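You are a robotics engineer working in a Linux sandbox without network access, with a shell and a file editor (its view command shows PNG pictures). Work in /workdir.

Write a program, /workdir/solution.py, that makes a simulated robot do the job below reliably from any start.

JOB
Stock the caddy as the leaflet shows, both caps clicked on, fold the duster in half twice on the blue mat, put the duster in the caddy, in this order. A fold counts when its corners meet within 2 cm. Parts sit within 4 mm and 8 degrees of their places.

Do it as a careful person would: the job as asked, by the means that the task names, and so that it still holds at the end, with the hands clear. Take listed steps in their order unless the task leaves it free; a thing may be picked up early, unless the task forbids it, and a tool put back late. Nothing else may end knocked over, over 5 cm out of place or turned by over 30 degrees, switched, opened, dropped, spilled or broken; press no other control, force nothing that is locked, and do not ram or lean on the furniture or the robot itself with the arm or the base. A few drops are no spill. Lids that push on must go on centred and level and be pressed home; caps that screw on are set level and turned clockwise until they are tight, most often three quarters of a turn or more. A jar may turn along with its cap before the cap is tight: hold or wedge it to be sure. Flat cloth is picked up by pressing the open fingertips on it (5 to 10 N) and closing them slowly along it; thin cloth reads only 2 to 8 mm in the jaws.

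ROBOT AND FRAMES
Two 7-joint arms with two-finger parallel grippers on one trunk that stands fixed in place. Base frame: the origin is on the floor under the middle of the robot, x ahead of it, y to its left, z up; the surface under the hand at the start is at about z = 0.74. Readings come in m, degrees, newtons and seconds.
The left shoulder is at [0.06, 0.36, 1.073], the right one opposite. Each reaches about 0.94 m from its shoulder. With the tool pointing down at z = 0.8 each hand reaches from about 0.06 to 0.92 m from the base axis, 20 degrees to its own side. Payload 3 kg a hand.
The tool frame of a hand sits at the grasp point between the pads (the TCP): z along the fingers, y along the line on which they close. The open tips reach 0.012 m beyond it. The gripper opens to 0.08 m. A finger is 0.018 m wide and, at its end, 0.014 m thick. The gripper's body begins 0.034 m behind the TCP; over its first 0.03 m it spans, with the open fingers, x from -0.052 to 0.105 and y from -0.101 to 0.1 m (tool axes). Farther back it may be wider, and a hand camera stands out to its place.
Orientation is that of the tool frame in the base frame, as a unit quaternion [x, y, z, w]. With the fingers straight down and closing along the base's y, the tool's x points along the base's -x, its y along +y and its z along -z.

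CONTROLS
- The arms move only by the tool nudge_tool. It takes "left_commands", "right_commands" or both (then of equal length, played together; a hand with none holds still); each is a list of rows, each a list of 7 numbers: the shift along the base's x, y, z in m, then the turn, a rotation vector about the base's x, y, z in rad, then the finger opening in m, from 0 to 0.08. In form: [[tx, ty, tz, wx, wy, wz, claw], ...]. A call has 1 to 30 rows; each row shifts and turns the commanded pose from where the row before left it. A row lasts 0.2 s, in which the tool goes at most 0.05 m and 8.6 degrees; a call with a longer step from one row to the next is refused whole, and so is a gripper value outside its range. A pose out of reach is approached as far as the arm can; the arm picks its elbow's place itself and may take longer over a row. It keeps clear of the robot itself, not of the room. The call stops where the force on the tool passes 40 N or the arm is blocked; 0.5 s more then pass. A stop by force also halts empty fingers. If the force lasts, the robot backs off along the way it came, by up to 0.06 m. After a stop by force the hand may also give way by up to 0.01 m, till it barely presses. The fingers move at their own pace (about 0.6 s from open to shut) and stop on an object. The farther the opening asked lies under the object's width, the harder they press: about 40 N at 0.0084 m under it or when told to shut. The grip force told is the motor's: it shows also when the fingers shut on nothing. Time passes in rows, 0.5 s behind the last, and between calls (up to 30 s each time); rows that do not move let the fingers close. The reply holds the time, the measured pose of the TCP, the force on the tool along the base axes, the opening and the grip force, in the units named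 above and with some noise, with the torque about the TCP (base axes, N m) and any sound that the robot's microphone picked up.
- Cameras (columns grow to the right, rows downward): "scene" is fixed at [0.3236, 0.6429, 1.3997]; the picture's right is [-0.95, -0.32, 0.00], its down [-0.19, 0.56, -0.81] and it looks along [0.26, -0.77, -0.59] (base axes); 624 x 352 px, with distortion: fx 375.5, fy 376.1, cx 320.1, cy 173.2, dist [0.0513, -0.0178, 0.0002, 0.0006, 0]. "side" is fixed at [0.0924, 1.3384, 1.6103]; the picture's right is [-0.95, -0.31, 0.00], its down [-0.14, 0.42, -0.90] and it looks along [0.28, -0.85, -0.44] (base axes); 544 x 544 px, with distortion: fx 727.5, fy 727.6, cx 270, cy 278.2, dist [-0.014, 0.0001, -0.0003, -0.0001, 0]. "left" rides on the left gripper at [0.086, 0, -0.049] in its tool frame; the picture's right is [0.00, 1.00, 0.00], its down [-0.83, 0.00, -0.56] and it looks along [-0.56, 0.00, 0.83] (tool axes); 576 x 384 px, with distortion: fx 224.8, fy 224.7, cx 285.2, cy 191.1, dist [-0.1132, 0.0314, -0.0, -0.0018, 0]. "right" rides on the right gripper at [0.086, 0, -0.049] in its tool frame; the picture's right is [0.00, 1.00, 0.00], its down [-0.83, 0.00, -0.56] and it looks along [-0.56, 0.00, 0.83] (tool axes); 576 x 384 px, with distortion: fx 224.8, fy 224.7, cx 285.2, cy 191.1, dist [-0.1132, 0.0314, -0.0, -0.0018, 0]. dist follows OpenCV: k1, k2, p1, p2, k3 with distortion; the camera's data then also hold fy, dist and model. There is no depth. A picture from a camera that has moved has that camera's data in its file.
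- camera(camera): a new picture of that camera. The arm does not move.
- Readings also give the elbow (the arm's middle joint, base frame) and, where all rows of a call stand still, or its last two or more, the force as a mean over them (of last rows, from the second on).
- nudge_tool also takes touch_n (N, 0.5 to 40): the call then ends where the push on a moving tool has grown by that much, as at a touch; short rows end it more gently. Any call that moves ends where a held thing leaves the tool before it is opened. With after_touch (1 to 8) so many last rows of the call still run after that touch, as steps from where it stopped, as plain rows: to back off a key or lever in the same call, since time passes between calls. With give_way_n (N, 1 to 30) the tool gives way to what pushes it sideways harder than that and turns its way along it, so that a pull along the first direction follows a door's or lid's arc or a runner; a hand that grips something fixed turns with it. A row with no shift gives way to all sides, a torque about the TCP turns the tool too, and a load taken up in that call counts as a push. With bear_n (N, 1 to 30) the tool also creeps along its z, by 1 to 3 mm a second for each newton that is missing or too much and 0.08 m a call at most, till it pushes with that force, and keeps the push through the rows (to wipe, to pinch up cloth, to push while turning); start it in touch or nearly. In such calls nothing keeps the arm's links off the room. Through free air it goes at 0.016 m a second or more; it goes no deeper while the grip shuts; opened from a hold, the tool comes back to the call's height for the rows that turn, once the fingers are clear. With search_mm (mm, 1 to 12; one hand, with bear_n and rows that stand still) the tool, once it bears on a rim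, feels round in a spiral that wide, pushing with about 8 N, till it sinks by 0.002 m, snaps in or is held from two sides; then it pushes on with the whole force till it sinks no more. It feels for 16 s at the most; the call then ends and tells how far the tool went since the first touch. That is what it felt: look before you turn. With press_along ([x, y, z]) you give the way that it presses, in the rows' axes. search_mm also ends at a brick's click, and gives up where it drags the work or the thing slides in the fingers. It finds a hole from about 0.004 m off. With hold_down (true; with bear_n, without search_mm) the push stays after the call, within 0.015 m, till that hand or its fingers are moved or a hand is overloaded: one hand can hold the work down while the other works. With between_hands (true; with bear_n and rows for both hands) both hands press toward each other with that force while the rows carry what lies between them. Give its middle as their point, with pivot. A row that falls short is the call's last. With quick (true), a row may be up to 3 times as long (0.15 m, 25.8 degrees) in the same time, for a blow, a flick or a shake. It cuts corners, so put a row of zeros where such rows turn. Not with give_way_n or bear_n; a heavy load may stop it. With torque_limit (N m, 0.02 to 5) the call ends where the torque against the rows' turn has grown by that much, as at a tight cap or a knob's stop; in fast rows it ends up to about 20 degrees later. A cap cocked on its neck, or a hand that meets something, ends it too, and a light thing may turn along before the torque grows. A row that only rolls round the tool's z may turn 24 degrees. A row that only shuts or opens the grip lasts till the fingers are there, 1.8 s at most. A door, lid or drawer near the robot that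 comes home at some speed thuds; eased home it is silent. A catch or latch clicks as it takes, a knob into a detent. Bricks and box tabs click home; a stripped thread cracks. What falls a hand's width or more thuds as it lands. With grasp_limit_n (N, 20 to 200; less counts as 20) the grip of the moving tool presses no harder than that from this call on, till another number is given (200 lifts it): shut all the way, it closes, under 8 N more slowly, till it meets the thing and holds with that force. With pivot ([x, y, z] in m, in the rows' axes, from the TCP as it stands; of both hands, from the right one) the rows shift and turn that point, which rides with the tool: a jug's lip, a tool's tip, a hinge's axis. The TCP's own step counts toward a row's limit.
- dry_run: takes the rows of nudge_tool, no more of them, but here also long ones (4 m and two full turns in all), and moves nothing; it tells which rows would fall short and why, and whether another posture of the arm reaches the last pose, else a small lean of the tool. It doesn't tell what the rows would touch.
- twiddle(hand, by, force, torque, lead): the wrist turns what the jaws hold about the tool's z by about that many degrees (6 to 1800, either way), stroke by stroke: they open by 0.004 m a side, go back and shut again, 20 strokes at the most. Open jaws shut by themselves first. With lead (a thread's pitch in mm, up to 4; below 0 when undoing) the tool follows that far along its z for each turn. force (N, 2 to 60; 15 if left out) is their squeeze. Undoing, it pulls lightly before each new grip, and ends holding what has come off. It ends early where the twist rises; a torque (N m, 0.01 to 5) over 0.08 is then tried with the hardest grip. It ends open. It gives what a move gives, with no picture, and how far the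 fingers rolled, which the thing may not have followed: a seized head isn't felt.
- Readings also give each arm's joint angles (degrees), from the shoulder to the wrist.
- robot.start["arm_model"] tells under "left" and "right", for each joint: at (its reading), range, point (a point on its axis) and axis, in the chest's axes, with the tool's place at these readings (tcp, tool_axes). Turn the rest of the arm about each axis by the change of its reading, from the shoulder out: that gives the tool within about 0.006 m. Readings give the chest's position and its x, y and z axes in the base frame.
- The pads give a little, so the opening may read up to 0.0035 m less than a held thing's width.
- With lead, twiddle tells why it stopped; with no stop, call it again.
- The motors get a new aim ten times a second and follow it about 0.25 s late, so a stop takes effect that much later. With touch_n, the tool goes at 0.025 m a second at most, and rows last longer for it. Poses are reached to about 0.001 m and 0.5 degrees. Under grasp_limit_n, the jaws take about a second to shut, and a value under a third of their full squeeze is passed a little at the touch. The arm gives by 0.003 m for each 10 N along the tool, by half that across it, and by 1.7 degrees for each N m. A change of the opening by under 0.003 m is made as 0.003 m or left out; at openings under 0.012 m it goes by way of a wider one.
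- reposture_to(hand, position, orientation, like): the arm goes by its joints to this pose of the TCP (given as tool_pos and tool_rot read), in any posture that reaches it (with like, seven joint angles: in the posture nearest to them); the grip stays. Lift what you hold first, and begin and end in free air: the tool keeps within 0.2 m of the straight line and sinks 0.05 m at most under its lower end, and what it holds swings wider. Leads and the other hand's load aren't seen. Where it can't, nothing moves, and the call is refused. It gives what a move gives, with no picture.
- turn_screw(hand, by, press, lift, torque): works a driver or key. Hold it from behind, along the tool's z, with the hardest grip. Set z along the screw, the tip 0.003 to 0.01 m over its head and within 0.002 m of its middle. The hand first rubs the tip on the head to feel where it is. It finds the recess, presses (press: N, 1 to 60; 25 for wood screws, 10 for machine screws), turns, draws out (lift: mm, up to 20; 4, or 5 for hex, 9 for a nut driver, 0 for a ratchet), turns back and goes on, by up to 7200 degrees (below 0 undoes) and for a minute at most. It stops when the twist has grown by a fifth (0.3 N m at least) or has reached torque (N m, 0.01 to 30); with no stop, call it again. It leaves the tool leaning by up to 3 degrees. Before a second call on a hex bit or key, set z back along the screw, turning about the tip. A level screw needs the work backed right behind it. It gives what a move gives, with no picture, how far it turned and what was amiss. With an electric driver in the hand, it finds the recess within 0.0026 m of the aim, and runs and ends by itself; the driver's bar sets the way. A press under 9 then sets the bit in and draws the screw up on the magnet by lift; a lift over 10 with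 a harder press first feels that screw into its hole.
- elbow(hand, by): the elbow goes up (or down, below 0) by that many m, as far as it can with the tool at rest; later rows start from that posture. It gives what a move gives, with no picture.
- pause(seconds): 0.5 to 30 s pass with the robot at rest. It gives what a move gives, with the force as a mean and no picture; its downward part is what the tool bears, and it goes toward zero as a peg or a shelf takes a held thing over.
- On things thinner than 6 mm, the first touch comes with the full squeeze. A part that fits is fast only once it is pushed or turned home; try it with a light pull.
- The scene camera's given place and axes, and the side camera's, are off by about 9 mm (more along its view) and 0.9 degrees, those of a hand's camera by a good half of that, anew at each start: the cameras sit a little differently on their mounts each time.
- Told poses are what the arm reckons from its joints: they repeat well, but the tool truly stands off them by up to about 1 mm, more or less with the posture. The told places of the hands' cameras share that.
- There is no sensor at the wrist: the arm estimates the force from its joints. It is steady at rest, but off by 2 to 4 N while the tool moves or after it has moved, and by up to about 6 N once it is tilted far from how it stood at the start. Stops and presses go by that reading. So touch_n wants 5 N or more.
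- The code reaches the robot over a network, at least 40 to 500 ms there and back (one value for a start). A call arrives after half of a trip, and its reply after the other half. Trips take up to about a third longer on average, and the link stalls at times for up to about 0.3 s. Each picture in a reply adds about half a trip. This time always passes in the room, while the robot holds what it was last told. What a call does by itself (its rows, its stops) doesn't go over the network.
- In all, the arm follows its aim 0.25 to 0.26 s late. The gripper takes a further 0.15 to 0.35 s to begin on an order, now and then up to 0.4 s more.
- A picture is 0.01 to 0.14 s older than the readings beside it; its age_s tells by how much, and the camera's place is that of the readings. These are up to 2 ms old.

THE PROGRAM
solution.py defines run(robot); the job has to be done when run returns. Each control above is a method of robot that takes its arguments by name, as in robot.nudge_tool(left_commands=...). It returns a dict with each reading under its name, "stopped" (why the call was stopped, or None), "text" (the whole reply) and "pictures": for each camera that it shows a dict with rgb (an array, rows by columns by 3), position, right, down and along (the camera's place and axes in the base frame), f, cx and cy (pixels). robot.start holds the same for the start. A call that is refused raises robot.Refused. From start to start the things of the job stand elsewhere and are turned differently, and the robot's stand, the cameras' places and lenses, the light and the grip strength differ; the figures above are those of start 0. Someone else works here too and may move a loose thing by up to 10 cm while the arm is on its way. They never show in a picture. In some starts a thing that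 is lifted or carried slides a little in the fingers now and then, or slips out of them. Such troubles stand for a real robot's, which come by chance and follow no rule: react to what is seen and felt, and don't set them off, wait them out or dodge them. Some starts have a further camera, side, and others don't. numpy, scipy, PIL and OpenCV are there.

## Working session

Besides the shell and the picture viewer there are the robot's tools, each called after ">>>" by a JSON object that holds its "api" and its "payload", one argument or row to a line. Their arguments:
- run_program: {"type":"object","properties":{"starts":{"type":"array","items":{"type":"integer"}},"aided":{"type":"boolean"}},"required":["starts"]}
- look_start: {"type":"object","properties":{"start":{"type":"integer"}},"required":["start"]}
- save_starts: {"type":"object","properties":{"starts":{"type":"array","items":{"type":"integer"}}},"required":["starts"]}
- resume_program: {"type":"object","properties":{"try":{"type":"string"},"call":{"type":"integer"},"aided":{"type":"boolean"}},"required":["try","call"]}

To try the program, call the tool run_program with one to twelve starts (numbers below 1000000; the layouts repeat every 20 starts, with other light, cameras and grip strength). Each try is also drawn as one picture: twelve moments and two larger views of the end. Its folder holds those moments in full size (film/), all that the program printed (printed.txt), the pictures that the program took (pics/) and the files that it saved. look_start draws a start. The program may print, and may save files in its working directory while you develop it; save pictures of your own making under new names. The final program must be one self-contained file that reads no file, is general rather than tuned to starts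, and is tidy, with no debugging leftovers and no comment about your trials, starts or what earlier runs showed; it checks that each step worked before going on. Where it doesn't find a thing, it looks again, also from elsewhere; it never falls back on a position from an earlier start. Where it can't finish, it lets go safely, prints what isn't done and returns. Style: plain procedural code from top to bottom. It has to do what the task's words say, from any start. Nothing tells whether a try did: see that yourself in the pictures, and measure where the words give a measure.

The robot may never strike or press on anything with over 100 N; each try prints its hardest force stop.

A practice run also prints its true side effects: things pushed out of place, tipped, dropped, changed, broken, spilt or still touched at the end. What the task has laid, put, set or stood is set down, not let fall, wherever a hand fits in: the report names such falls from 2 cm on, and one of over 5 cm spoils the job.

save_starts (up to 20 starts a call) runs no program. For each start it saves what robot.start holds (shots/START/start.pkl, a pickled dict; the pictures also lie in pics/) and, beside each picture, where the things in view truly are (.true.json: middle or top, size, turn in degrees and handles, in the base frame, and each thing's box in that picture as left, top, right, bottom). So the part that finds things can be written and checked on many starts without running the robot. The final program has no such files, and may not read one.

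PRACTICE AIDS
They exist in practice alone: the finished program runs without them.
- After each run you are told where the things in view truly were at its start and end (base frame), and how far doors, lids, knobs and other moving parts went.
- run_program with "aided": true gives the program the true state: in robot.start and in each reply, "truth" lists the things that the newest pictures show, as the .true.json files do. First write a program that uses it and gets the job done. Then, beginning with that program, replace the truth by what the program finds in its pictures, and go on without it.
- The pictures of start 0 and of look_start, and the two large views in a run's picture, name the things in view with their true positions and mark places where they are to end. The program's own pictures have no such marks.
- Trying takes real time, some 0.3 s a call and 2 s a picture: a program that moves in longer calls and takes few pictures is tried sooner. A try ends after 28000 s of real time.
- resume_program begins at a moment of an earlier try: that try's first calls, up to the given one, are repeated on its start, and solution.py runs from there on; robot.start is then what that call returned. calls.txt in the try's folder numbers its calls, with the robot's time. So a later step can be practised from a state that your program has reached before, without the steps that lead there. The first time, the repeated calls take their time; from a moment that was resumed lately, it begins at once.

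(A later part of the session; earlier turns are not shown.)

```bash
cd /workdir && cat src/f_fold.py src/t_common.py src/t_all.py src/t_points.py src/t_y.py; cat ed.py mk.py rs.py ll.sh fs.py
```

```text
# ---------------------------------------------------------------- folding the duster and putting it away

def back_off(job):
    """Lets go of the cloth with the right hand and draws the fingers straight out of it."""
    set_claw(job, ["right"], 0.024)
    shift(job, "right", tool_rot(job, "right").apply(-0.07 * UP), step=0.015)


def fold_once(job, outline):
    """Lifts the flat duster by its middle line and draws it onto the mat doubled; returns whether it was held all the way."""
    corners = corners_of(outline)
    across, along = corners[2:].sum(axis=0) - corners[:2].sum(axis=0), corners[1:3].sum(axis=0) - corners[::3].sum(axis=0)
    # The fold is set a little askew, which makes up for what the outer layer loses round the second fold.
    way, half = 0.45 * bearing(across) + 0.55 * (bearing(along) + 90) + 0.9, np.linalg.norm(across) / 4 - 0.02
    sides = {"left": 1, "right": -1}
    spots = {hand: corners.mean(axis=0) + side * half * heading(way) + 0.004 * heading(way + 90) for hand, side in sides.items()}
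    plan = plan_hands(job, spots, {"left": way + 180, "right": way}, WIDE_PINCH, (0, 15, -15))
    done = plan is not None and pinch(job, spots, plan[1], WIDE_PINCH)
    if done:
        first, line = max(-0.05, 0.27 - job["mat"][0]), work_line(job)
        last = min(first + 0.26, on_mat(job, job["leaflet"])[0] - 0.08)
        paths = {}
        for hand, side in sides.items():
            angles = plan[1][hand] + (job["mat"][2] + 90 - way, 0, 0)
            places = [at(mat_point(job, first + k * (last - first), line + side * half), height)
                      for k, height in ((0, 0.16), (0, 0.135), (0.45, 0.112), (0.72, 0.085), (1, 0.028))]
            paths[hand] = [(at(spots[hand], 0.16), None)] + [(place, within_reach(hand, place, angles)) for place in places]
        follow(job, {hand: path[:2] for hand, path in paths.items()}, step=0.02, rest=4)
        follow(job, {hand: path[2:] for hand, path in paths.items()}, step=0.015)
        done = all(holds_cloth(job, hand) for hand in HANDS)
        job["duster"] = mat_point(job, last - 0.06, line)
    let_go(job, HANDS)
    withdraw(job, HANDS)
    return done


def misfit(outline, depth, width):
    """How far the outline is from a rectangle of this size."""
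    corners = corners_of(outline)
    return max(np.abs(sides_of(corners) - (depth, width, depth, width)).max(), missing_at(outline, corners).max() - 0.005)


def fold_again(job, outline):
    """Lays the right end of the once folded duster on its left end; returns whether it was held all the way."""
    corners = corners_of(outline)
    right, left = corners[:2].mean(axis=0), corners[2:].mean(axis=0)
    way = unit(left - right)
    plan = plan_hands(job, {"right": right + 0.02 * way}, {"right": bearing(way) - 90}, OPEN)
    done = plan is not None and scoop(job, {"right": right}, way, plan[1], 0.028, 0.0028)
    if done:
        lift_to(job, ["right"], 0.052, step=0.015, rest=2)
        start, goal = tool_pos(job, "right")[:2], left - 0.0225 * way
        follow(job, {"right": [(at(start + k * (goal - start), height), rolled(plan[1]["right"], way, roll)) for k, height, roll
                               in ((0.25, 0.08, 0), (0.55, 0.108, -8), (0.82, 0.074, -18), (1, 0.032, -25))]}, step=0.02)
        done = holds_cloth(job, "right")
        job["duster"] = left + (right - left) / 4
    back_off(job)
    return done


def layer_corners(view, place, ways):
    """The corners of the layers that show round a place: points from which edges run about along both ways."""
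    steps, inner, length = np.arange(-0.02, 0.07, 0.0004), np.s_[125:, 125:], 40
    points = place + np.c_[grid(steps, steps) @ ways, np.zeros(len(steps) ** 2)].reshape(len(steps), len(steps), 3)
    pixels = project(view, points)
    light = np.log(sample(view["smooth"], pixels)[..., :2].mean(axis=2) + 8)
    blueness = sample(view["tint"], pixels)[..., 1]
    cloth = blueness < 0.6 * np.median(blueness[inner])

    def slope(image, blur):
        return np.array([ndimage.gaussian_filter(image, blur, order) for order in ((1, 0), (0, 1))])

    def along_edge(turn, order):
        edge = np.tensordot(heading(turn + 90)[::order], rise, 1)
        return np.mean([np.roll(edge, -np.rint(k * heading(turn)[::order]).astype(int), (0, 1)) for k in range(2, length)], axis=0)

    rise = slope(light, 1) - slope(light, 4)
    rise = np.where(ndimage.minimum_filter(cloth, 5), rise / (GR * np.median(np.abs(rise[0][inner])) + 1e-4), slope(6.0 * cloth, 1))
    rise /= np.maximum(np.linalg.norm(rise, axis=0), 1)
    first, second = ([along_edge(order * turn, order) for turn in range(-32, 33, 4)] for order in (1, -1))
    rating = np.minimum(first, ndimage.maximum_filter1d(second, 13, axis=0)).max(axis=0)
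    rating = ndimage.gaussian_filter(rating, 1)[:-length, :-length]
    global RR; RR = rating, light  # dev
    return points[:-length, :-length][(rating == ndimage.maximum_filter(rating, 13)) & (rating > TH), :2]


def corner_gap(job, corners, level):
    """How far apart the corners of the layers lie at the last of these corners, seen at a slant from close by."""
    ways = np.array([unit(corners[2] - corners[3]), unit(corners[0] - corners[3])])
    points, middle = obstacles(job), middle_yaw("right", corners[3])
    for lean, turn in grid((0, -12, -24, -36), (55, 20, 90)):
        yaw = middle + wrap(bearing(ways[1]) + turn - middle)
        camera = facing(yaw, lean).apply(CAMERA_PLACE)
        place = at(corners[3] + (0.008 - (0.047 + camera[2]) * np.array([0.14, 0.42])) @ ways - camera[:2], 0.055)
        if room_around(job, "right", place, (yaw, lean), OPEN, points) > 0.015 and spare_reach("right", place, (yaw, lean)) > 0:
            break
    view = look_from(job, place, 0.055, yaw, lean)
    found = layer_corners(view, at(corners[3], level), ways)
    keep(job, view, corners, level, ways, found)  # dev
    return np.linalg.norm(found[:, None] - found, axis=2).max() if len(found) else np.inf


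def tray_middle(job):
    return placed([(TRAY_MIDDLE, 0, 0)], job["caddy"])[0, :2]


def plan_entry(job):
    """The way, along the block, on which the duster is drawn into the tray, where the hand ends and its angles there."""
    points, tray = obstacles(job), tray_middle(job)
    way = heading(job["caddy"][2] + 90)
    way = way * np.sign(way @ (tray - mat_point(job, 0.35, 0.4)))
    yaw, plans = wrap(bearing(way) + 90), []
    for beyond, lean, roll in grid((0.048, 0.043, 0.038), (0, 10, 20, -10, -20), (0, 6, 12, 18)):
        angles = rolled((yaw, lean), way, roll)
        end = tray + beyond * way - facing(*angles).apply(TIP * UP)[:2]
        places = [at(end - back * way, height) for back, height in ((0, 0.03), (0.05, 0.06), (0.17, 0.06), (0.02, 0.12))]
        room = min(min(room_around(job, "right", place, angles, 0.024, points), spare_reach("right", place, angles)) for place in places)
        plans.append((min(room, 0.012) + 0.5 * beyond - 1e-4 * (abs(lean) + roll), way, end, angles))
    return max(plans, key=lambda plan: plan[0])[1:]


def draw_into_tray(job, outline):
    """Takes the folded duster by its last fold and draws it over the rim into the tray; returns whether it was held all the way."""
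    corners = corners_of(outline)
    fold, yaw = corners[:2].mean(axis=0), bearing(corners[1] - corners[0])
    way, end, angles = plan_entry(job)
    plan = plan_hands(job, {"right": fold}, {"right": yaw}, OPEN, (0,))
    done = plan is not None and scoop(job, {"right": fold}, heading(yaw + 90), plan[1], 0.024, 0.0055)
    if done:
        lift_to(job, ["right"], 0.052, step=0.015, rest=2)
        start, start_angles = tool_pos(job, "right")[:2], plan[1]["right"]
        lead = end - np.clip((end - start) @ way - 0.1, 0.17, 0.26) * way
        bend = lead + 0.4 * (start - lead) - 0.4 * max((start - lead) @ way, 0) * way
        path = [(at(bend, 0.055), start_angles), (at(lead, 0.06), (start_angles + angles) / 2), (at(end - 0.1 * way, 0.065), angles),
                (at(end - 0.04 * way, 0.06), angles), (at(end, 0.045), angles), (at(end, 0.03), angles)]
        follow(job, {"right": path}, step=0.01)
        done = holds_cloth(job, "right")
        job["duster"] = tray_middle(job)
    back_off(job)
    return done


def shake_out(job, outline):
    """Lifts the top layer of the duster by the corner away from the caddy's block, and lays it out on the mat."""
    free = placed([(-0.3, 0.2, 0)], job["caddy"])[0, :2] if over_caddy(job, outline).any() else mat_point(job, 0, MAT_SIZE[1])
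    for place in sorted(outline[::8], key=lambda place: np.linalg.norm(place - free)):
        spot = spot_inside(outline, place, 0.038)
        plan = plan_hands(job, {"right": spot}, {"right": bearing(job["duster"] - spot)}, PINCH, ANY_TURN)
        if plan:
            if pinch(job, {"right": spot}, plan[1], PINCH):
                lay_out(job, ["right"])
            break
    let_go(job, ["right"])
    job["tried"] = [tool_pos(job, "right")[:2]]

def say(job, tag, hand='right'):
    n=job['now']
    print(tag, n['clock'], n[hand+'_tool_pos'], n[hand+'_wrist_force'], n[hand+'_gripper_width'], n[hand+'_gripper_force'], (n['stopped'] or '')[:20])
def begin(robot):
    return {'robot': robot, 'now': robot.start, 'claw': {h: (0.0 if robot.start[h+'_gripper_force']>3 else min(0.08,robot.start[h+'_gripper_width'])) for h in HANDS}, 'T': {}, 'heard':'',
      'balance':{}, 'mount':{h:np.zeros(6) for h in HANDS}, 'parts':{}, 'stocked':[], 'bumps':[], 'tried':[], 'heap':np.zeros((0,3))}
_play = play
def play(job, rows, **o):
    s = _play(job, rows, **o)
    if s and 'as much as was asked' not in s: print('STOP', job['now']['clock'], s[:80], '' if 'held thing' in s else [(job['now'][h+'_tool_pos'],job['now'][h+'_elbow'],job['now'][h+'_joint angles']) for h in rows])
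    x={k:v for k,v in job['now'].items() if not k.startswith(('left_','right_','chest','text','clock','stopped','pict','truth','arm_m','head','stops so')) and 'joints allow' not in k}
    if x: print('NOTE', job['now']['clock'], x)
    return s
def dump(job):
    print('STATE', repr({k:(job[k].round(5).tolist()) for k in ('mat','leaflet','caddy')}|{'mount':job['mount']['right'].round(4).tolist()}))
ROUNDS=16
def snap(job,cam):
    r=job['robot'].camera(camera=cam)
    for t in r.get('truth',[]):
        if t['name']=='duster': job['T']=t
    return r
_look=look
def look(job,hand):
    real=job['robot']
    class Spy:
        def camera(self,camera):
            r=real.camera(camera=camera); job['rgb']=r['pictures'][camera]['rgb']
            for t in r.get('truth',[]):
                if t['name']=='duster': job['T']=t
            return r
    job['robot']=Spy()
    try: return _look(job,hand)
    finally: job['robot']=real
def report(job,outline):
    job['n']=job.get('n',0)+1
    Q=corners_of(outline); C=np.array(job['T'].get('own_corners',np.zeros((4,3))))[:,:2]
    gaps=[int(1000*np.linalg.norm(C[i]-C[k])) for i in range(4) for k in range(i) if np.linalg.norm(C[i]-C[k])<.1]
    print('SEE',job['n'],job['now']['clock'],job['T'].get('lies_open'),job['T'].get('top_z'),cs(job),'Q',str((Q*1000).round().astype(int).tolist()).replace(',',''),(sides_of(Q)*1000).round(),gaps)
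    draw(job,outline,{},{})
def draw(job,outline,spots,angles,inward=None):
    if spots: print(' grip',{h:(spots[h].round(3).tolist(),np.round(angles[h]).tolist()) for h in spots})
    c=(outline.min(0)+outline.max(0))/2; t=np.arange(-0.2,0.2,0.00125)[:320]
    X=np.stack(np.broadcast_arrays(c[0]-t[:,None],c[1]-t[None,:],TABLE+0.002),-1)
    im=cv2.remap(job['rgb'][:,:,::-1].copy(),project(job['view'],X).astype(np.float32),None,cv2.INTER_CUBIC)
    px=lambda p:(int(round((c[1]-p[1]+.2)*800)),int(round((c[0]-p[0]+.2)*800)))
    for p in outline[::3]: cv2.circle(im,px(p),0,(255,255,255),-1)
    for i,p in enumerate(job['T'].get('own_corners',[])): cv2.circle(im,px(p),2,(0,0,255),-1); cv2.putText(im,str(i),px(p),0,.4,(0,0,255))
    for h,p in spots.items():
        d=heading(angles[h][0]+90)*0.015; cv2.line(im,px(p-d),px(p+d),(255,0,0) if h=='left' else (0,160,0),2)
    cv2.imwrite(f"see{job['n']:02d}.png",im)
    np.savez(f"see{job['n']:02d}.npz",outline=outline,corners=np.array(job['T'].get('own_corners',[])))
def restore(job,st):
    for k in ('mat','leaflet','caddy'): job[k]=np.array(st[k])
    job['mount']['right']=np.array(st['mount']); job['stocked']=list(PARTS); job['parts']={n:(seat_of(job,n),UP) for n in PARTS}
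    job['duster']=mat_point(job,0.16,0.5)

ST0={'mat':[0.40096,-0.51544,0.24],'leaflet':[0.85336,-0.1006,3.24],'caddy':[0.66621,-0.38576,-0.154],'mount':[0.5074,-0.5396,-6.2138,0.3376,0.5252,-0.4082]}
def corners(job): return np.array(job['T']['own_corners'])[:,:2]
def cs(job): return ' '.join('(%d %d %d)'%tuple(np.round((np.array(c)-(0,0,TABLE))*1000)) for c in job['T'].get('own_corners',[]))
def shot(job,*hands):
    for h in hands: snap(job,h); job['k']=job.get('k',0)+1
    print('  C',job['now']['clock'],cs(job),[((tool_pos(job,h)-(0,0,TABLE))*1000).round().astype(int).tolist() for h in hands if h in HANDS])
ST65={'mat': [0.4012, -0.566, 0.2], 'leaflet': [0.77987, -0.16947, 0.8], 'caddy': [0.6852, -0.46599, 0.6997], 'mount': [-2.5823, 1.8713, 1.4882, 0.5059, -0.0078, -0.2412]}
ST30={'mat': [0.4488, -0.5168, -0.13333], 'leaflet': [0.86785, -0.08232, 0.13333], 'caddy': [0.61677, -0.43639, -97.46314], 'mount': [2.3467, 0.7201, 8.7258, 0.2787, -0.5084, -0.4847]}
ST31={'mat': [0.1984, -0.5168, -0.06667], 'leaflet': [0.65084, -0.12531, 0.73333], 'caddy': [0.46602, -0.38559, 0.04623], 'mount': [-2.3548, 5.9405, -3.1353, 0.3147, -0.094, -0.0953]}
ST58={'mat': [0.349, -0.5666, -0.2], 'leaflet': [0.79432, -0.18014, 0.0], 'caddy': [0.50188, -0.48377, -92.15363], 'mount': [-0.9503, -2.4721, 5.1102, -0.4904, 0.2965, -0.0078]}
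def keep(job,v,c,level,ways,found):
    job['m']=job.get('m',0)+1; C=np.array(job['T'].get('own_corners',np.zeros((4,3)))); G=C[:,None]-C
    np.savez_compressed(f"close{job['m']:02d}.npz",c=c[3],level=level,ways=ways,corners=C,rgb=job['rgb'],place=v['place'],axes=v['axes'],lens=v['lens'],dist=v['dist'],balance=np.append(*job['balance']['right']))
    print('GAP',job['m'],round(1000*np.linalg.norm(found[:,None]-found,axis=2).max(initial=0),1),'xy',round(1000*np.linalg.norm(G[...,:2],axis=2).max()),'3d',round(1000*np.linalg.norm(G,axis=2).max()))
GR=5.5; TH=0.62
def cloth(job,tries=5,need=3):
    for _ in range(tries):
        if job['now']['clock']>1100: break
        if not fold_once(job,spread_duster(job)): continue
        o=see_duster(job); m=misfit(o,0.136,0.276); print('FOLD1',round(m,3))
        if m>0.012 or not fold_again(job,o):
            job['tried']=[spot_inside(o,c) for c in corners_of(o)[[0,3,1,2,1,2,1,2]]]; continue
        o=see_duster(job); m=misfit(o,0.137,0.139); print('FOLD2',round(m,3))
        if m>0.025: shake_out(job,o); continue
        corner_gap(job,corners_of(o),.006)
        smooth_corner(job,corners_of(o),3,0)
        o=see_duster(job); m=misfit(o,0.137,0.139); print('TIDY',round(m,3))
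        corner_gap(job,corners_of(o),.006)
        for k in range(3):
            ok=draw_into_tray(job,o); o=see_duster(job,0.006 if ok else 0.002)
            if ok or over_caddy(job,o).any(): break
        print('TRAY',ok,round(misfit(o,0.137,0.139),3),(np.abs(in_caddy(job,o)-(TRAY_MIDDLE,0)).max(0)*1000).round())
        corner_gap(job,corners_of(o,plan_entry(job)[2][0]),.01)
        need-=1
        if need<=0: break
    print('END')
def resumed(robot):
    job=begin(robot); job['t0']=min(POINTS,key=lambda t:abs(t-robot.start['clock'])); restore(job,POINTS[job['t0']]); dump(job)
    job['duster']=(tool_pos(job,'right')+tool_rot(job,'right').apply(CAMERA_PLACE))[:2]
    return job
def rel(job):
    snap(job,'right'); C=np.array(job['T']['own_corners'])*1000; print('   rel',(C[:,1]-C[2,1]).round(),(C[:,0]-C[2,0]).round(),C[:,2]-740,'trail',round(C[2,1]-1000*tool_pos(job,'right')[1]),jaw_width(job,'right'))

def run(robot):
    job = begin(robot)
    try:
        survey(job)
        for name in PARTS:
            stock_part(job, name)
        dump(job); print('STOCKED', job['now']['clock'])
        cloth(job)
    except RuntimeError as e: print('FAILED', e)
    print(' '*2500)
POINTS={}
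POINTS[436.1]={'mat': [0.4012, -0.5668, 0.0], 'leaflet': [0.8682, -0.3038, 1.6], 'caddy': [0.66623, -0.43673, -0.09877], 'mount': [2.2221, 0.7397, 5.2716, -0.0115, -0.45, 0.4077]} # 031_start36 call 188
POINTS[368.2]={'mat': [0.3988, -0.5152, 0.0], 'leaflet': [0.84747, -0.1882, -2.93333], 'caddy': [0.6666, -0.38523, 0.06448], 'mount': [3.1656, -7.4316, -4.9054, -0.2062, -0.1084, -0.0921]} # 031_start32 call 172
POINTS[457.1]={'mat': [0.4988, -0.5164, 0.0], 'leaflet': [0.9083, -0.0524, -9.1], 'caddy': [0.72464, -0.42785, -40.12002], 'mount': [1.7521, 0.685, 6.2023, -0.3024, -0.4449, 0.1615]} # 031_start62 call 206
POINTS[417.8]={'mat': [0.3988, -0.5152, 0.0], 'leaflet': [0.84747, -0.1882, -2.93333], 'caddy': [0.6666, -0.38523, 0.06448], 'mount': [3.1656, -7.4316, -4.9054, -0.2062, -0.1084, -0.0921]} # 036_start32 call 189
POINTS[462.4]={'mat': [0.3988, -0.5152, 0.0], 'leaflet': [0.84747, -0.1882, -2.93333], 'caddy': [0.6666, -0.38523, 0.06448], 'mount': [3.1656, -7.4316, -4.9054, -0.2062, -0.1084, -0.0921]} # 044_start32 call 207
POINTS[400.0]={'mat': [0.1988, -0.5152, -0.12], 'leaflet': [0.65959, -0.19562, -5.72], 'caddy': [0.46571, -0.38507, 0.11036], 'mount': [0.4564, 2.1526, -7.9185, 0.5992, 0.2102, 0.7867]} # 057_start24 call 171
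POINTS[509.3]={'mat': [0.3988, -0.5152, 0.0], 'leaflet': [0.84747, -0.1882, -2.93333], 'caddy': [0.6666, -0.38523, 0.06448], 'mount': [3.1656, -7.4316, -4.9054, -0.2062, -0.1084, -0.0921]} # 059_start32 call 232
POINTS[314.3]={'mat': [0.4988, -0.5176, 0.0], 'leaflet': [0.9088, -0.0546, -9.0], 'caddy': [0.72453, -0.4277, -40.24348], 'mount': [-2.5575, -4.8701, 0.2202, 0.205, -0.3498, -0.5032]} # 062_start22 call 150


def run(robot):
    job=resumed(robot)
    for k in range(2):
        for h in HANDS: say(job,h,h)
        lift_to(job,HANDS,.06+.04*k,step=.005,rest=2); snap(job,'scene')
    for h in HANDS: say(job,h,h)
    lift_to(job,HANDS,.2,step=.03); print(job['now']['text'][:900]); snap(job,'scene')
    lift_to(job,HANDS,.33,step=.03); print(job['now']['stopped'])
    print(' '*1500)
def sub(f,a,b):
    f='/workdir/src/'+{'a':'a_motion','b':'b_vision','c':'c_things','d':'d_stock','e':'e_cloth','f':'f_fold','g':'g_run','t':'t_common'}.get(f,f)+'.py'
    s=open(f).read(); assert s.count(a)==1,(f,a,s.count(a)); open(f,'w').write(s.replace(a,b))
def fun(f,name,new):
    """replace top-level function `name` by new text"""
    import re
    f='/workdir/src/'+{'a':'a_motion','b':'b_vision','c':'c_things','d':'d_stock','e':'e_cloth','f':'f_fold','g':'g_run','t':'t_common'}.get(f,f)+'.py'
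    s=open(f).read(); a=s.index('def '+name+'(' if s.startswith('def '+name+'(') else '\ndef '+name+'(')+1
    m=re.search(r'\n+(?=[^\s])',s[a:]); b=a+m.start() if m else len(s)
    new=new.strip('\n')
    s=s[:a]+new+(s[b:] or '\n') if new else s[:a]+s[b:].lstrip('\n')
    open(f,'w').write(s)
# mk.py 'python lines' : builds solution.py with these globals in front of src/t_x.py
import sys,subprocess
open('src/t_y.py','w').write('\n'+sys.argv[1]+'\n'+open('src/t_x.py').read()); subprocess.run('sh b.sh y',shell=True)
# rs.py try t [state_try] : registers the last nudge call at or before time t as a resume point (src/t_points.py)
import sys,re,os
d,t=sys.argv[1],float(sys.argv[2]); sd=sys.argv[3] if len(sys.argv)>3 else d
c=[l.split() for l in open(f'runs/{d}/calls.txt')]
c=[x for x in c if x[-1] in('nudge_tool','reposture_to') and float(x[1])<=t][-1]
st=[l for l in open(f'runs/{sd}/printed.txt') if l.startswith('STATE')][0][6:].strip()
if not os.path.exists('src/t_points.py'): open('src/t_points.py','w').write('POINTS={}\n')
open('src/t_points.py','a').write(f'POINTS[{c[1]}]={st} # {d} call {c[0]}\n')
print(d,'call',c[0],'t',c[1])
# ll.sh N : logs of last N runs, short
cd /workdir; for d in $(ls -d runs/* | tail -$1); do echo "== $d"; grep -v -E '^ *$|^STATE' $d/printed.txt | sed -E 's/stopped in row [0-9]+//; s/; the commanded.*//' | cut -c1-230; done; date
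# fs.py prefixes : true corner gaps after fold 1, fold 2 and in the tray
import sys,glob,re,numpy as np
for pre in sys.argv[1:]:
  for d in sorted(glob.glob('runs/'+pre+'*')):
    L=open(d+'/printed.txt').read().split('\n'); out=d[5:].replace('start',''); sees=[]; took=''
    for l in L:
        if l.startswith('SEE'):
            C=np.array([list(map(int,m.split())) for m in re.findall(r'\((-?\d+ -?\d+ -?\d+)\)',l)],float)
            Q=np.array(re.findall(r'-?\d+',l.split('Q')[1])[:8],float).reshape(4,2); sees.append((C,Q,l.split()[1]))
        if l.startswith('  took'): took=re.findall(r"'r': ([\d.]+)",l)
        if l.startswith('FOLD1'):
            C,Q,n=sees[-1]; C0=sees[-2][0]
            if not len(C): continue
            near=np.argsort(C0[:,0])[:2]; far=np.argsort(C0[:,0])[2:]
            BR,BL=near[np.argsort(C0[near,1])]; AR,AL=far[np.argsort(C0[far,1])]
            out+=f"\n  F1 #{n} {l[6:]} z0 {C0[[AL,BL,BR,AR],2].astype(int)} L{(C[BL]-C[AL]).astype(int)} R{(C[BR]-C[AR]).astype(int)}"
        if l.startswith(('FOLD2','TRAY','TIDY')):
            C,Q,n=sees[-1]
            if not len(C): continue
            k=np.argmin(np.linalg.norm(Q-C[:,:2].mean(0),axis=1)); u=Q[k-1]-Q[k]; u/=np.linalg.norm(u); R=np.array([[*u,0],[-u[1],u[0],0],[0,0,1]])
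            D=((C[[BL,BR,AR]]-C[AL])@R.T).round().astype(int); G=C[:,None]-C
            S=np.roll(np.linalg.norm(np.roll(Q,-1,0)-Q,axis=1),3-k).round().astype(int)
            out+=f"\n  {l[:5]} #{n} w{took and took[0]} {' '.join(str(x.tolist()).replace(',','') for x in D)} sides{S} xy {np.linalg.norm(G[...,:2],axis=2).max():.0f} 3d {np.linalg.norm(G,axis=2).max():.0f}"
    print(out)
```

```bash
cd /workdir; diff src_bak4/f_fold.py src/f_fold.py | head -120
```

```text
34d33
<         job["tried"] = [tool_pos(job, hand)[:2] for hand in 3 * HANDS]
51,52c50,51
<     plan = plan_hands(job, {"right": right + 0.03 * way}, {"right": bearing(way) - 90}, OPEN)
<     done = plan is not None and scoop(job, {"right": right}, way, plan[1], 0.045, 0.0028)
---
>     plan = plan_hands(job, {"right": right + 0.02 * way}, {"right": bearing(way) - 90}, OPEN)
>     done = plan is not None and scoop(job, {"right": right}, way, plan[1], 0.028, 0.0028)
55,59c54,56
<         start, goal, path = tool_pos(job, "right")[:2], left - 0.036 * way, []
<         for k, height, roll in ((0.25, 0.068, 0), (0.55, 0.096, -8), (0.82, 0.063, -18), (1, 0.021, -25)):
<             angles = rolled(plan[1]["right"], way, roll)
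<             path.append((at(start + k * (goal - start), height) - facing(*angles).apply(TIP * UP), angles))
<         follow(job, {"right": path}, step=0.02)
---
>         start, goal = tool_pos(job, "right")[:2], left - 0.0225 * way
>         follow(job, {"right": [(at(start + k * (goal - start), height), rolled(plan[1]["right"], way, roll)) for k, height, roll
>                                in ((0.25, 0.08, 0), (0.55, 0.108, -8), (0.82, 0.074, -18), (1, 0.032, -25))]}, step=0.02)
65a63,104
> def layer_corners(view, place, ways):
>     """The corners of the layers that show round a place: points from which edges run about along both ways."""
>     steps, inner, length = np.arange(-0.02, 0.07, 0.0004), np.s_[125:, 125:], 40
>     points = place + np.c_[grid(steps, steps) @ ways, np.zeros(len(steps) ** 2)].reshape(len(steps), len(steps), 3)
>     pixels = project(view, points)
>     light = np.log(sample(view["smooth"], pixels)[..., :2].mean(axis=2) + 8)
>     blueness = sample(view["tint"], pixels)[..., 1]
>     cloth = blueness < 0.6 * np.median(blueness[inner])
> 
>     def slope(image, blur):
>         return np.array([ndimage.gaussian_filter(image, blur, order) for order in ((1, 0), (0, 1))])
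> 
>     def along_edge(turn, order):
>         edge = np.tensordot(heading(turn + 90)[::order], rise, 1)
>         return np.mean([np.roll(edge, -np.rint(k * heading(turn)[::order]).astype(int), (0, 1)) for k in range(2, length)], axis=0)
> 
>     rise = slope(light, 1) - slope(light, 4)
>     rise = np.where(ndimage.minimum_filter(cloth, 5), rise / (GR * np.median(np.abs(rise[0][inner])) + 1e-4), slope(6.0 * cloth, 1))
>     rise /= np.maximum(np.linalg.norm(rise, axis=0), 1)
>     first, second = ([along_edge(order * turn, order) for turn in range(-32, 33, 4)] for order in (1, -1))
>     rating = np.minimum(first, ndimage.maximum_filter1d(second, 13, axis=0)).max(axis=0)
>     rating = ndimage.gaussian_filter(rating, 1)[:-length, :-length]
>     global RR; RR = rating, light  # dev
>     return points[:-length, :-length][(rating == ndimage.maximum_filter(rating, 13)) & (rating > TH), :2]
> 
> 
> def corner_gap(job, corners, level):
>     """How far apart the corners of the layers lie at the last of these corners, seen at a slant from close by."""
>     ways = np.array([unit(corners[2] - corners[3]), unit(corners[0] - corners[3])])
>     points, middle = obstacles(job), middle_yaw("right", corners[3])
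>     for lean, turn in grid((0, -12, -24, -36), (55, 20, 90)):
>         yaw = middle + wrap(bearing(ways[1]) + turn - middle)
>         camera = facing(yaw, lean).apply(CAMERA_PLACE)
>         place = at(corners[3] + (0.008 - (0.047 + camera[2]) * np.array([0.14, 0.42])) @ ways - camera[:2], 0.055)
>         if room_around(job, "right", place, (yaw, lean), OPEN, points) > 0.015 and spare_reach("right", place, (yaw, lean)) > 0:
>             break
>     view = look_from(job, place, 0.055, yaw, lean)
>     found = layer_corners(view, at(corners[3], level), ways)
>     keep(job, view, corners, level, ways, found)  # dev
>     return np.linalg.norm(found[:, None] - found, axis=2).max() if len(found) else np.inf
> 
> 
82d120
<     print("  entry", max(plans, key=lambda plan: plan[0]))
101d138
<         shot(job, "right")
108,112c145,154
< def fetch_back(job):
<     """Takes the duster off the caddy and lays it on the mat."""
<     plan = plan_hands(job, {"right": job["duster"]}, {"right": job["caddy"][2]}, WIDE_PINCH, ANY_TURN)
<     if plan and pinch(job, {"right": job["duster"]}, plan[1], WIDE_PINCH):
<         lay_out(job, ["right"])
---
> def shake_out(job, outline):
>     """Lifts the top layer of the duster by the corner away from the caddy's block, and lays it out on the mat."""
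>     free = placed([(-0.3, 0.2, 0)], job["caddy"])[0, :2] if over_caddy(job, outline).any() else mat_point(job, 0, MAT_SIZE[1])
>     for place in sorted(outline[::8], key=lambda place: np.linalg.norm(place - free)):
>         spot = spot_inside(outline, place, 0.038)
>         plan = plan_hands(job, {"right": spot}, {"right": bearing(job["duster"] - spot)}, PINCH, ANY_TURN)
>         if plan:
>             if pinch(job, {"right": spot}, plan[1], PINCH):
>                 lay_out(job, ["right"])
>             break
113a156
>     job["tried"] = [tool_pos(job, "right")[:2]]
```

```bash
cd /workdir && python fs.py 057; python fs.py 062; ls runs | tail -30
```

```text
057_24
  F1 #6 0.006 z0 [ 2 13  1  1] L[ 6  6 14] R[-7  8 -1]
  FOLD2 #7 w0.0107 [0 5 8] [3 16 9] [8 12 11] sides[139 138 140 144] xy 16 3d 19
  TRAY  #8 w0.0104 [0 6 7] [3 9 8] [2 -3 10] sides[135 138 140 150] xy 12 3d 12
057_25
  F1 #12 0.002 z0 [10  1 12  1] L[-6  2  1] R[2 2 6]
  FOLD2 #13 w0.0042 [-6 0 1] [-3 17 1] [-2 -26 23] sides[138 142 140 141] xy 43 3d 48
  TRAY  #14 w0.0039 [-3 0 1] [0 8 4] [-1 -37 21] sides[140 137 139 143] xy 45 3d 48
057_38
  F1 #5 0.003 z0 [ 1  2 11  1] L[-2 -3  2] R[1 5 9]
  FOLD2 #6 w0.0129 [0 -3 2] [2 13 6] [0 7 11] sides[138 135 139 140] xy 16 3d 17
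  TRAY  #7 w0.0095 [0 -1 2] [3 9 7] [1 -5 5] sides[137 140 138 144] xy 14 3d 14
057_41
  F1 #5 0.008 z0 [8 3 2 6] L[16  8  1] R[-7  9  5]
  FOLD2 #6 w0.0038 [16 9 1] [-3 17 11] [1 0 21] sides[137 134 140 152] xy 20 3d 26
  TRAY  #7 w0.0049 [14 6 1] [-2 7 5] [-3 0 12] sides[141 135 141 148] xy 18 3d 21
057_51
  F1 #6 0.005 z0 [1 8 1 1] L[-5 -3  6] R[-3  0  0]
  FOLD2 #7 w0.0035 [-5 -3 5] [-6 5 11] [-2 -7 9] sides[136 137 141 139] xy 13 3d 13
  TRAY  #8 w0.0073 [-3 -2 5] [-4 2 11] [0 -11 9] sides[132 137 146 141] xy 13 3d 14
057_56
  F1 #6 0.013 z0 [1 1 1 1] L[-7 -8  2] R[-5 -8  1]
  FOLD2 #7 w0.0032 [-11 -12 0] [-16 5 2] [-3 -16 18] sides[141 136 140 144] xy 25 3d 30
  TRAY  #8 w0.0042 [-13 -12 -1] [-15 -6 1] [-7 -26 12] sides[141 134 141 151] xy 27 3d 30
057_57
  F1 #7 0.017 z0 [1 1 1 2] L[22 23 -8] R[-9 15 -5]
  F1 #18 0.005 z0 [ 5  9  9 12] L[ 1 -5 11] R[-9  0  9]
  FOLD2 #19 w0.0038 [0 -6 10] [5 6 25] [15 -10 28] sides[138 129 135 139] xy 19 3d 33
  TRAY  #20 w0.0068 [-1 -4 6] [1 3 4] [10 -11 15] sides[137 136 135 145] xy 17 3d 21
057_90
  F1 #5 0.003 z0 [1 5 1 1] L[-3  0  2] R[-3  3  3]
  FOLD2 #6 w0.0033 [-1 -2 1] [0 12 2] [2 1 11] sides[136 140 142 149] xy 14 3d 14
  TRAY  #7 w0.0033 [-1 -1 1] [2 6 5] [-1 -12 13] sides[135 139 143 143] xy 18 3d 20
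062_0
  F1 #6 0.013 z0 [ 1  1 11  1] L[30 13  0] R[-4 17 13]
  F1 #10 0.003 z0 [1 1 6 1] L[-1  0  2] R[0 5 6]
  FOLD2 #11 w0.002 [0 0 1] [1 -17 4] [-113 -120 -1] sides[132 242 217 163] xy 165 3d 165
  F1 #16 0.004 z0 [ 5 16  1  7] L[ 6 -2 14] R[-1  2  4]
  FOLD2 #17 w0.0023 [-5 -9 7] [2 -16 5] [3 -16 12] sides[141 143 142 128] xy 17 3d 21
  TIDY  #18 w0.0023 [-6 -7 4] [1 -12 4] [-5 -6 11] sides[140 143 137 128] xy 12 3d 13
  TRAY  #19 w0.0018 [-3 -5 5] [3 -7 5] [-3 -5 12] sides[142 145 139 130] xy 8 3d 13
  F1 #25 0.008 z0 [10 10 15  5] L[21  6 16] R[ 2 18 14]
  FOLD2 #26 w0.0022 [16 6 11] [59 -52 2] [4 -13 12] sides[146 138 134 149] xy 79 3d 79
  TIDY  #27 w0.0022 [15 6 3] [60 -52 2] [-3 -16 5] sides[140 136 139 147] xy 79 3d 79
  TRAY  #28 w0.0064 [12 0 9] [55 -69 2] [-13 -41 0] sides[138 136 154 157] xy 88 3d 88
062_129
  F1 #5 0.011 z0 [ 1  1 15  9] L[27 12  3] R[-7 11  4]
  FOLD2 #6 w0.0027 [26 9 1] [7 12 4] [10 11 10] sides[144 139 151 145] xy 28 3d 28
  TIDY  #7 w0.0027 [27 10 0] [6 14 1] [3 15 4] sides[138 141 154 139] xy 28 3d 28
  TRAY  #8 w0.004 [27 10 1] [10 5 4] [11 7 8] sides[141 132 151 146] xy 28 3d 28
  F1 #14 0.014 z0 [10  5  4  4] L[26 13 -1] R[-8 13  5]
  F1 #18 0.003 z0 [6 7 1 1] L[-1  0  2] R[-1  4  3]
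  FOLD2 #19 w0.0025 [-1 0 4] [18 -26 1] [8 -8 6] sides[135 134 139 138] xy 32 3d 32
  TIDY  #20 w0.0025 [0 0 2] [14 -27 2] [-8 -4 4] sides[137 138 141 135] xy 32 3d 32
  TRAY  #21 w0.002 [1 0 5] [17 -29 3] [-4 -27 0] sides[138 135 142 159] xy 34 3d 34
  F1 #28 0.01 z0 [ 5 13 12  1] L[30  3 14] R[-1 13  8]
  FOLD2 #29 w0.003 [22 1 13] [31 -3 4] [10 -22 4] sides[147 134 138 134] xy 31 3d 31
  TIDY  #30 w0.003 [17 3 8] [8 -4 9] [-7 -14 3] sides[134 140 144 136] xy 29 3d 30
  TRAY  #31 w0.0035 [17 -3 12] [12 -4 16] [-6 -25 0] sides[138 134 146 145] xy 33 3d 35
062_19
  F1 #6 0.003 z0 [ 1  1 11  1] L[-2  0  1] R[-3  3  8]
  FOLD2 #7 w0.0027 [-3 -5 -1] [52 4 0] [31 -6 1] sides[135 132 139 142] xy 56 3d 56
  TIDY  #8 w0.0027 [-3 -4 1] [37 7 1] [11 -3 3] sides[134 138 138 137] xy 42 3d 42
  TRAY  #9 w0.0077 [-3 -4 0] [36 5 2] [15 -8 3] sides[134 137 137 139] xy 41 3d 41
  F1 #16 0.003 z0 [14 12  8  1] L[  2 -11  14] R[-4 -1  3]
  FOLD2 #17 w0.0022 [-7 -10 9] [0 -14 31] [-102 -122 0] sides[157 214 195 181] xy 159 3d 159
  F1 #23 0.017 z0 [8 1 1 4] L[29 15 -5] R[-7 18  1]
062_21
062_22
062_24
  F1 #6 0.005 z0 [ 2 12  1  1] L[ 4  5 14] R[-15   6   0]
  FOLD2 #7 w0.0023 [0 5 8] [1 -3 9] [13 -10 5] sides[138 139 138 141] xy 20 3d 20
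  TIDY  #8 w0.0023 [-1 5 7] [0 -3 8] [9 -7 6] sides[136 139 138 141] xy 16 3d 16
  TRAY  #9 w0.0038 [1 5 9] [2 -17 8] [3 -31 9] sides[133 150 142 158] xy 36 3d 36
  F1 #16 0.005 z0 [ 3  2 14 14] L[-3  6  3] R[-4 15 14]
  FOLD2 #17 w0.0049 [-3 4 1] [0 9 1] [10 10 20] sides[141 140 135 140] xy 14 3d 24
  TIDY  #18 w0.0049 [-2 5 1] [-2 14 0] [3 17 15] sides[139 139 137 141] xy 17 3d 23
  TRAY  #19 w0.0101 [-2 5 0] [0 6 2] [-6 -11 17] sides[131 141 149 151] xy 18 3d 24
  F1 #25 0.01 z0 [ 5 15 12  1] L[ 1 10  9] R[-12  13   4]
  FOLD2 #26 w0.0029 [0 6 11] [16 7 3] [22 0 12] sides[141 133 133 145] xy 23 3d 25
  TIDY  #27 w0.0029 [-6 7 4] [0 12 3] [19 6 6] sides[140 135 134 144] xy 25 3d 25
  TRAY  #28 w0.002 [-5 6 5] [1 9 5] [-2 -23 5] sides[138 135 138 161] xy 32 3d 32
062_27
  F1 #5 0.005 z0 [ 3 14  4  1] L[ 9  1 16] R[-2  5  5]
  FOLD2 #6 w0.0031 [-8 -4 4] [-6 9 3] [0 -6 9] sides[140 130 137 149] xy 16 3d 17
  TIDY  #7 w0.0031 [-8 -4 3] [-8 10 3] [-5 -3 7] sides[139 131 139 151] xy 14 3d 14
  TRAY  #8 w0.0046 [-6 -3 4] [-8 4 6] [-10 -12 7] sides[136 134 144 146] xy 16 3d 17
062_3
  F1 #4 0.004 z0 [16  3  6  1] L[-7 -6  9] R[-2  5  3]
  FOLD2 #5 w0.0027 [-10 -5 5] [-3 -16 28] [-105 -113 -1] sides[153 213 192 176] xy 155 3d 155
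  F1 #10 0.011 z0 [ 2  3  1 10] L[31 17 -6] R[-9 17  0]
  FOLD2 #11 w0.0027 [32 8 0] [10 5 2] [13 1 12] sides[149 140 148 144] xy 33 3d 33
  TIDY  #12 w0.0027 [31 8 0] [9 7 0] [1 5 9] sides[144 141 154 139] xy 32 3d 32
  TRAY  #13 w0.003 [31 11 0] [11 8 -1] [-1 0 8] sides[143 137 154 148] xy 34 3d 35
  F1 #24 0.003 z0 [ 7  4  3 10] L[-4  0  2] R[-2  1  4]
  FOLD2 #25 w0.0049 [-4 -2 1] [29 -10 2] [3 -11 31] sides[138 142 134 134] xy 34 3d 39
  TIDY  #26 w0.0049 [-5 -2 2] [23 -9 2] [-10 -6 21] sides[134 141 145 136] xy 34 3d 39
  TRAY  #27 w0.0027 [-3 -1 1] [24 -9 1] [-9 -25 18] sides[134 135 148 144] xy 36 3d 40
062_30
  F1 #8 0.013 z0 [8 3 1 3] L[29 14  3] R[-9 15  0]
  F1 #14 0.016 z0 [12 13  1  3] L[31 15 14] R[-5 21  0]
  F1 #19 0.003 z0 [12 12  1  1] L[ 0  0 13] R[-8  5  0]
  FOLD2 #20 w0.0031 [-2 -1 9] [47 -10 5] [15 3 21] sides[134 142 137 138] xy 49 3d 50
  TIDY  #21 w0.0031 [-3 -1 2] [40 -8 4] [-2 10 4] sides[138 136 138 142] xy 46 3d 46
  TRAY  #22 w0.0031 [-3 -1 4] [40 -19 4] [-3 -8 12] sides[138 139 140 135] xy 47 3d 47
062_33
  F1 #5 0.004 z0 [ 2  2 15  3] L[11  3  4] R[11  7 14]
  FOLD2 #6 w0.0025 [6 3 3] [22 14 0] [17 -5 33] sides[134 140 136 151] xy 26 3d 38
  TIDY  #7 w0.0025 [6 4 3] [27 17 0] [1 2 13] sides[138 137 135 151] xy 32 3d 33
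  TRAY  #8 w0.0068 [7 5 4] [24 6 3] [-4 -9 9] sides[134 137 143 145] xy 31 3d 32
  F1 #21 0.014 z0 [ 1 16  1  2] L[38 -1 14] R[-6 12 -2]
062_46
  F1 #7 0.008 z0 [ 6 16  9  1] L[13  0 20] R[ 3 -3  9]
  FOLD2 #8 w0.0022 [-3 -3 11] [1 6 9] [-37 -135 0] sides[151 156 151 204] xy 146 3d 147
  F1 #13 0.004 z0 [10  5  7  1] L[-3  5  8] R[ 0  7 -1]
  FOLD2 #14 w0.0022 [-3 2 4] [44 9 0] [0 6 0] sides[141 148 139 146] xy 47 3d 47
  TIDY  #15 w0.0022 [-3 3 1] [39 14 0] [-10 18 0] sides[138 148 150 148] xy 50 3d 50
  TRAY  #16 w0.0086 [-2 3 1] [17 31 0] [-11 13 0] sides[136 145 152 162] xy 36 3d 36
  F1 #31 0.012 z0 [3 1 5 6] L[26 10 -6] R[-7 11  7]
  FOLD2 #32 w0.0025 [24 9 -6] [5 7 -1] [15 -9 16] sides[144 135 152 147] xy 26 3d 30
  TIDY  #33 w0.0025 [24 10 -4] [6 8 -3] [10 -4 8] sides[136 133 152 146] xy 26 3d 26
  TRAY  #34 w0.0032 [25 3 -3] [8 -1 -1] [9 -14 11] sides[139 136 151 142] xy 25 3d 27
062_48
  F1 #5 0.008 z0 [1 2 3 4] L[10  7  2] R[-3 10  6]
  FOLD2 #6 w0.0031 [4 2 1] [14 26 0] [4 11 6] sides[142 144 133 146] xy 30 3d 30
  TIDY  #7 w0.0031 [4 3 1] [3 29 0] [-2 21 4] sides[138 141 138 150] xy 29 3d 29
  TRAY  #8 w0.0018 [5 2 2] [5 22 22] [-8 5 8] sides[137 147 147 160] xy 23 3d 32
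  F1 #14 0.014 z0 [ 4 10  5 11] L[37  6 10] R[-3 11  9]
  F1 #20 0.007 z0 [1 7 1 1] L[11  7  6] R[-3 11 -2]
  FOLD2 #21 w0.0026 [8 4 6] [24 9 6] [21 4 31] sides[138 144 135 130] xy 25 3d 38
  TIDY  #22 w0.0026 [7 5 0] [2 2 2] [-5 15 -1] sides[136 145 143 138] xy 16 3d 16
  TRAY  #23 w0.0042 [7 4 1] [3 1 4] [-1 4 4] sides[136 142 139 138] xy 8 3d 9
052_start90
053_start32
054_start32
055_start32
056_start32
057_start24
057_start25
057_start38
057_start41
057_start51
057_start56
057_start57
057_start90
058_start24
059_start32
060_start24
061_start32
062_start0
062_start129
062_start19
062_start21
062_start22
062_start24
062_start27
062_start3
062_start30
062_start33
062_start46
062_start48
063_start22
```

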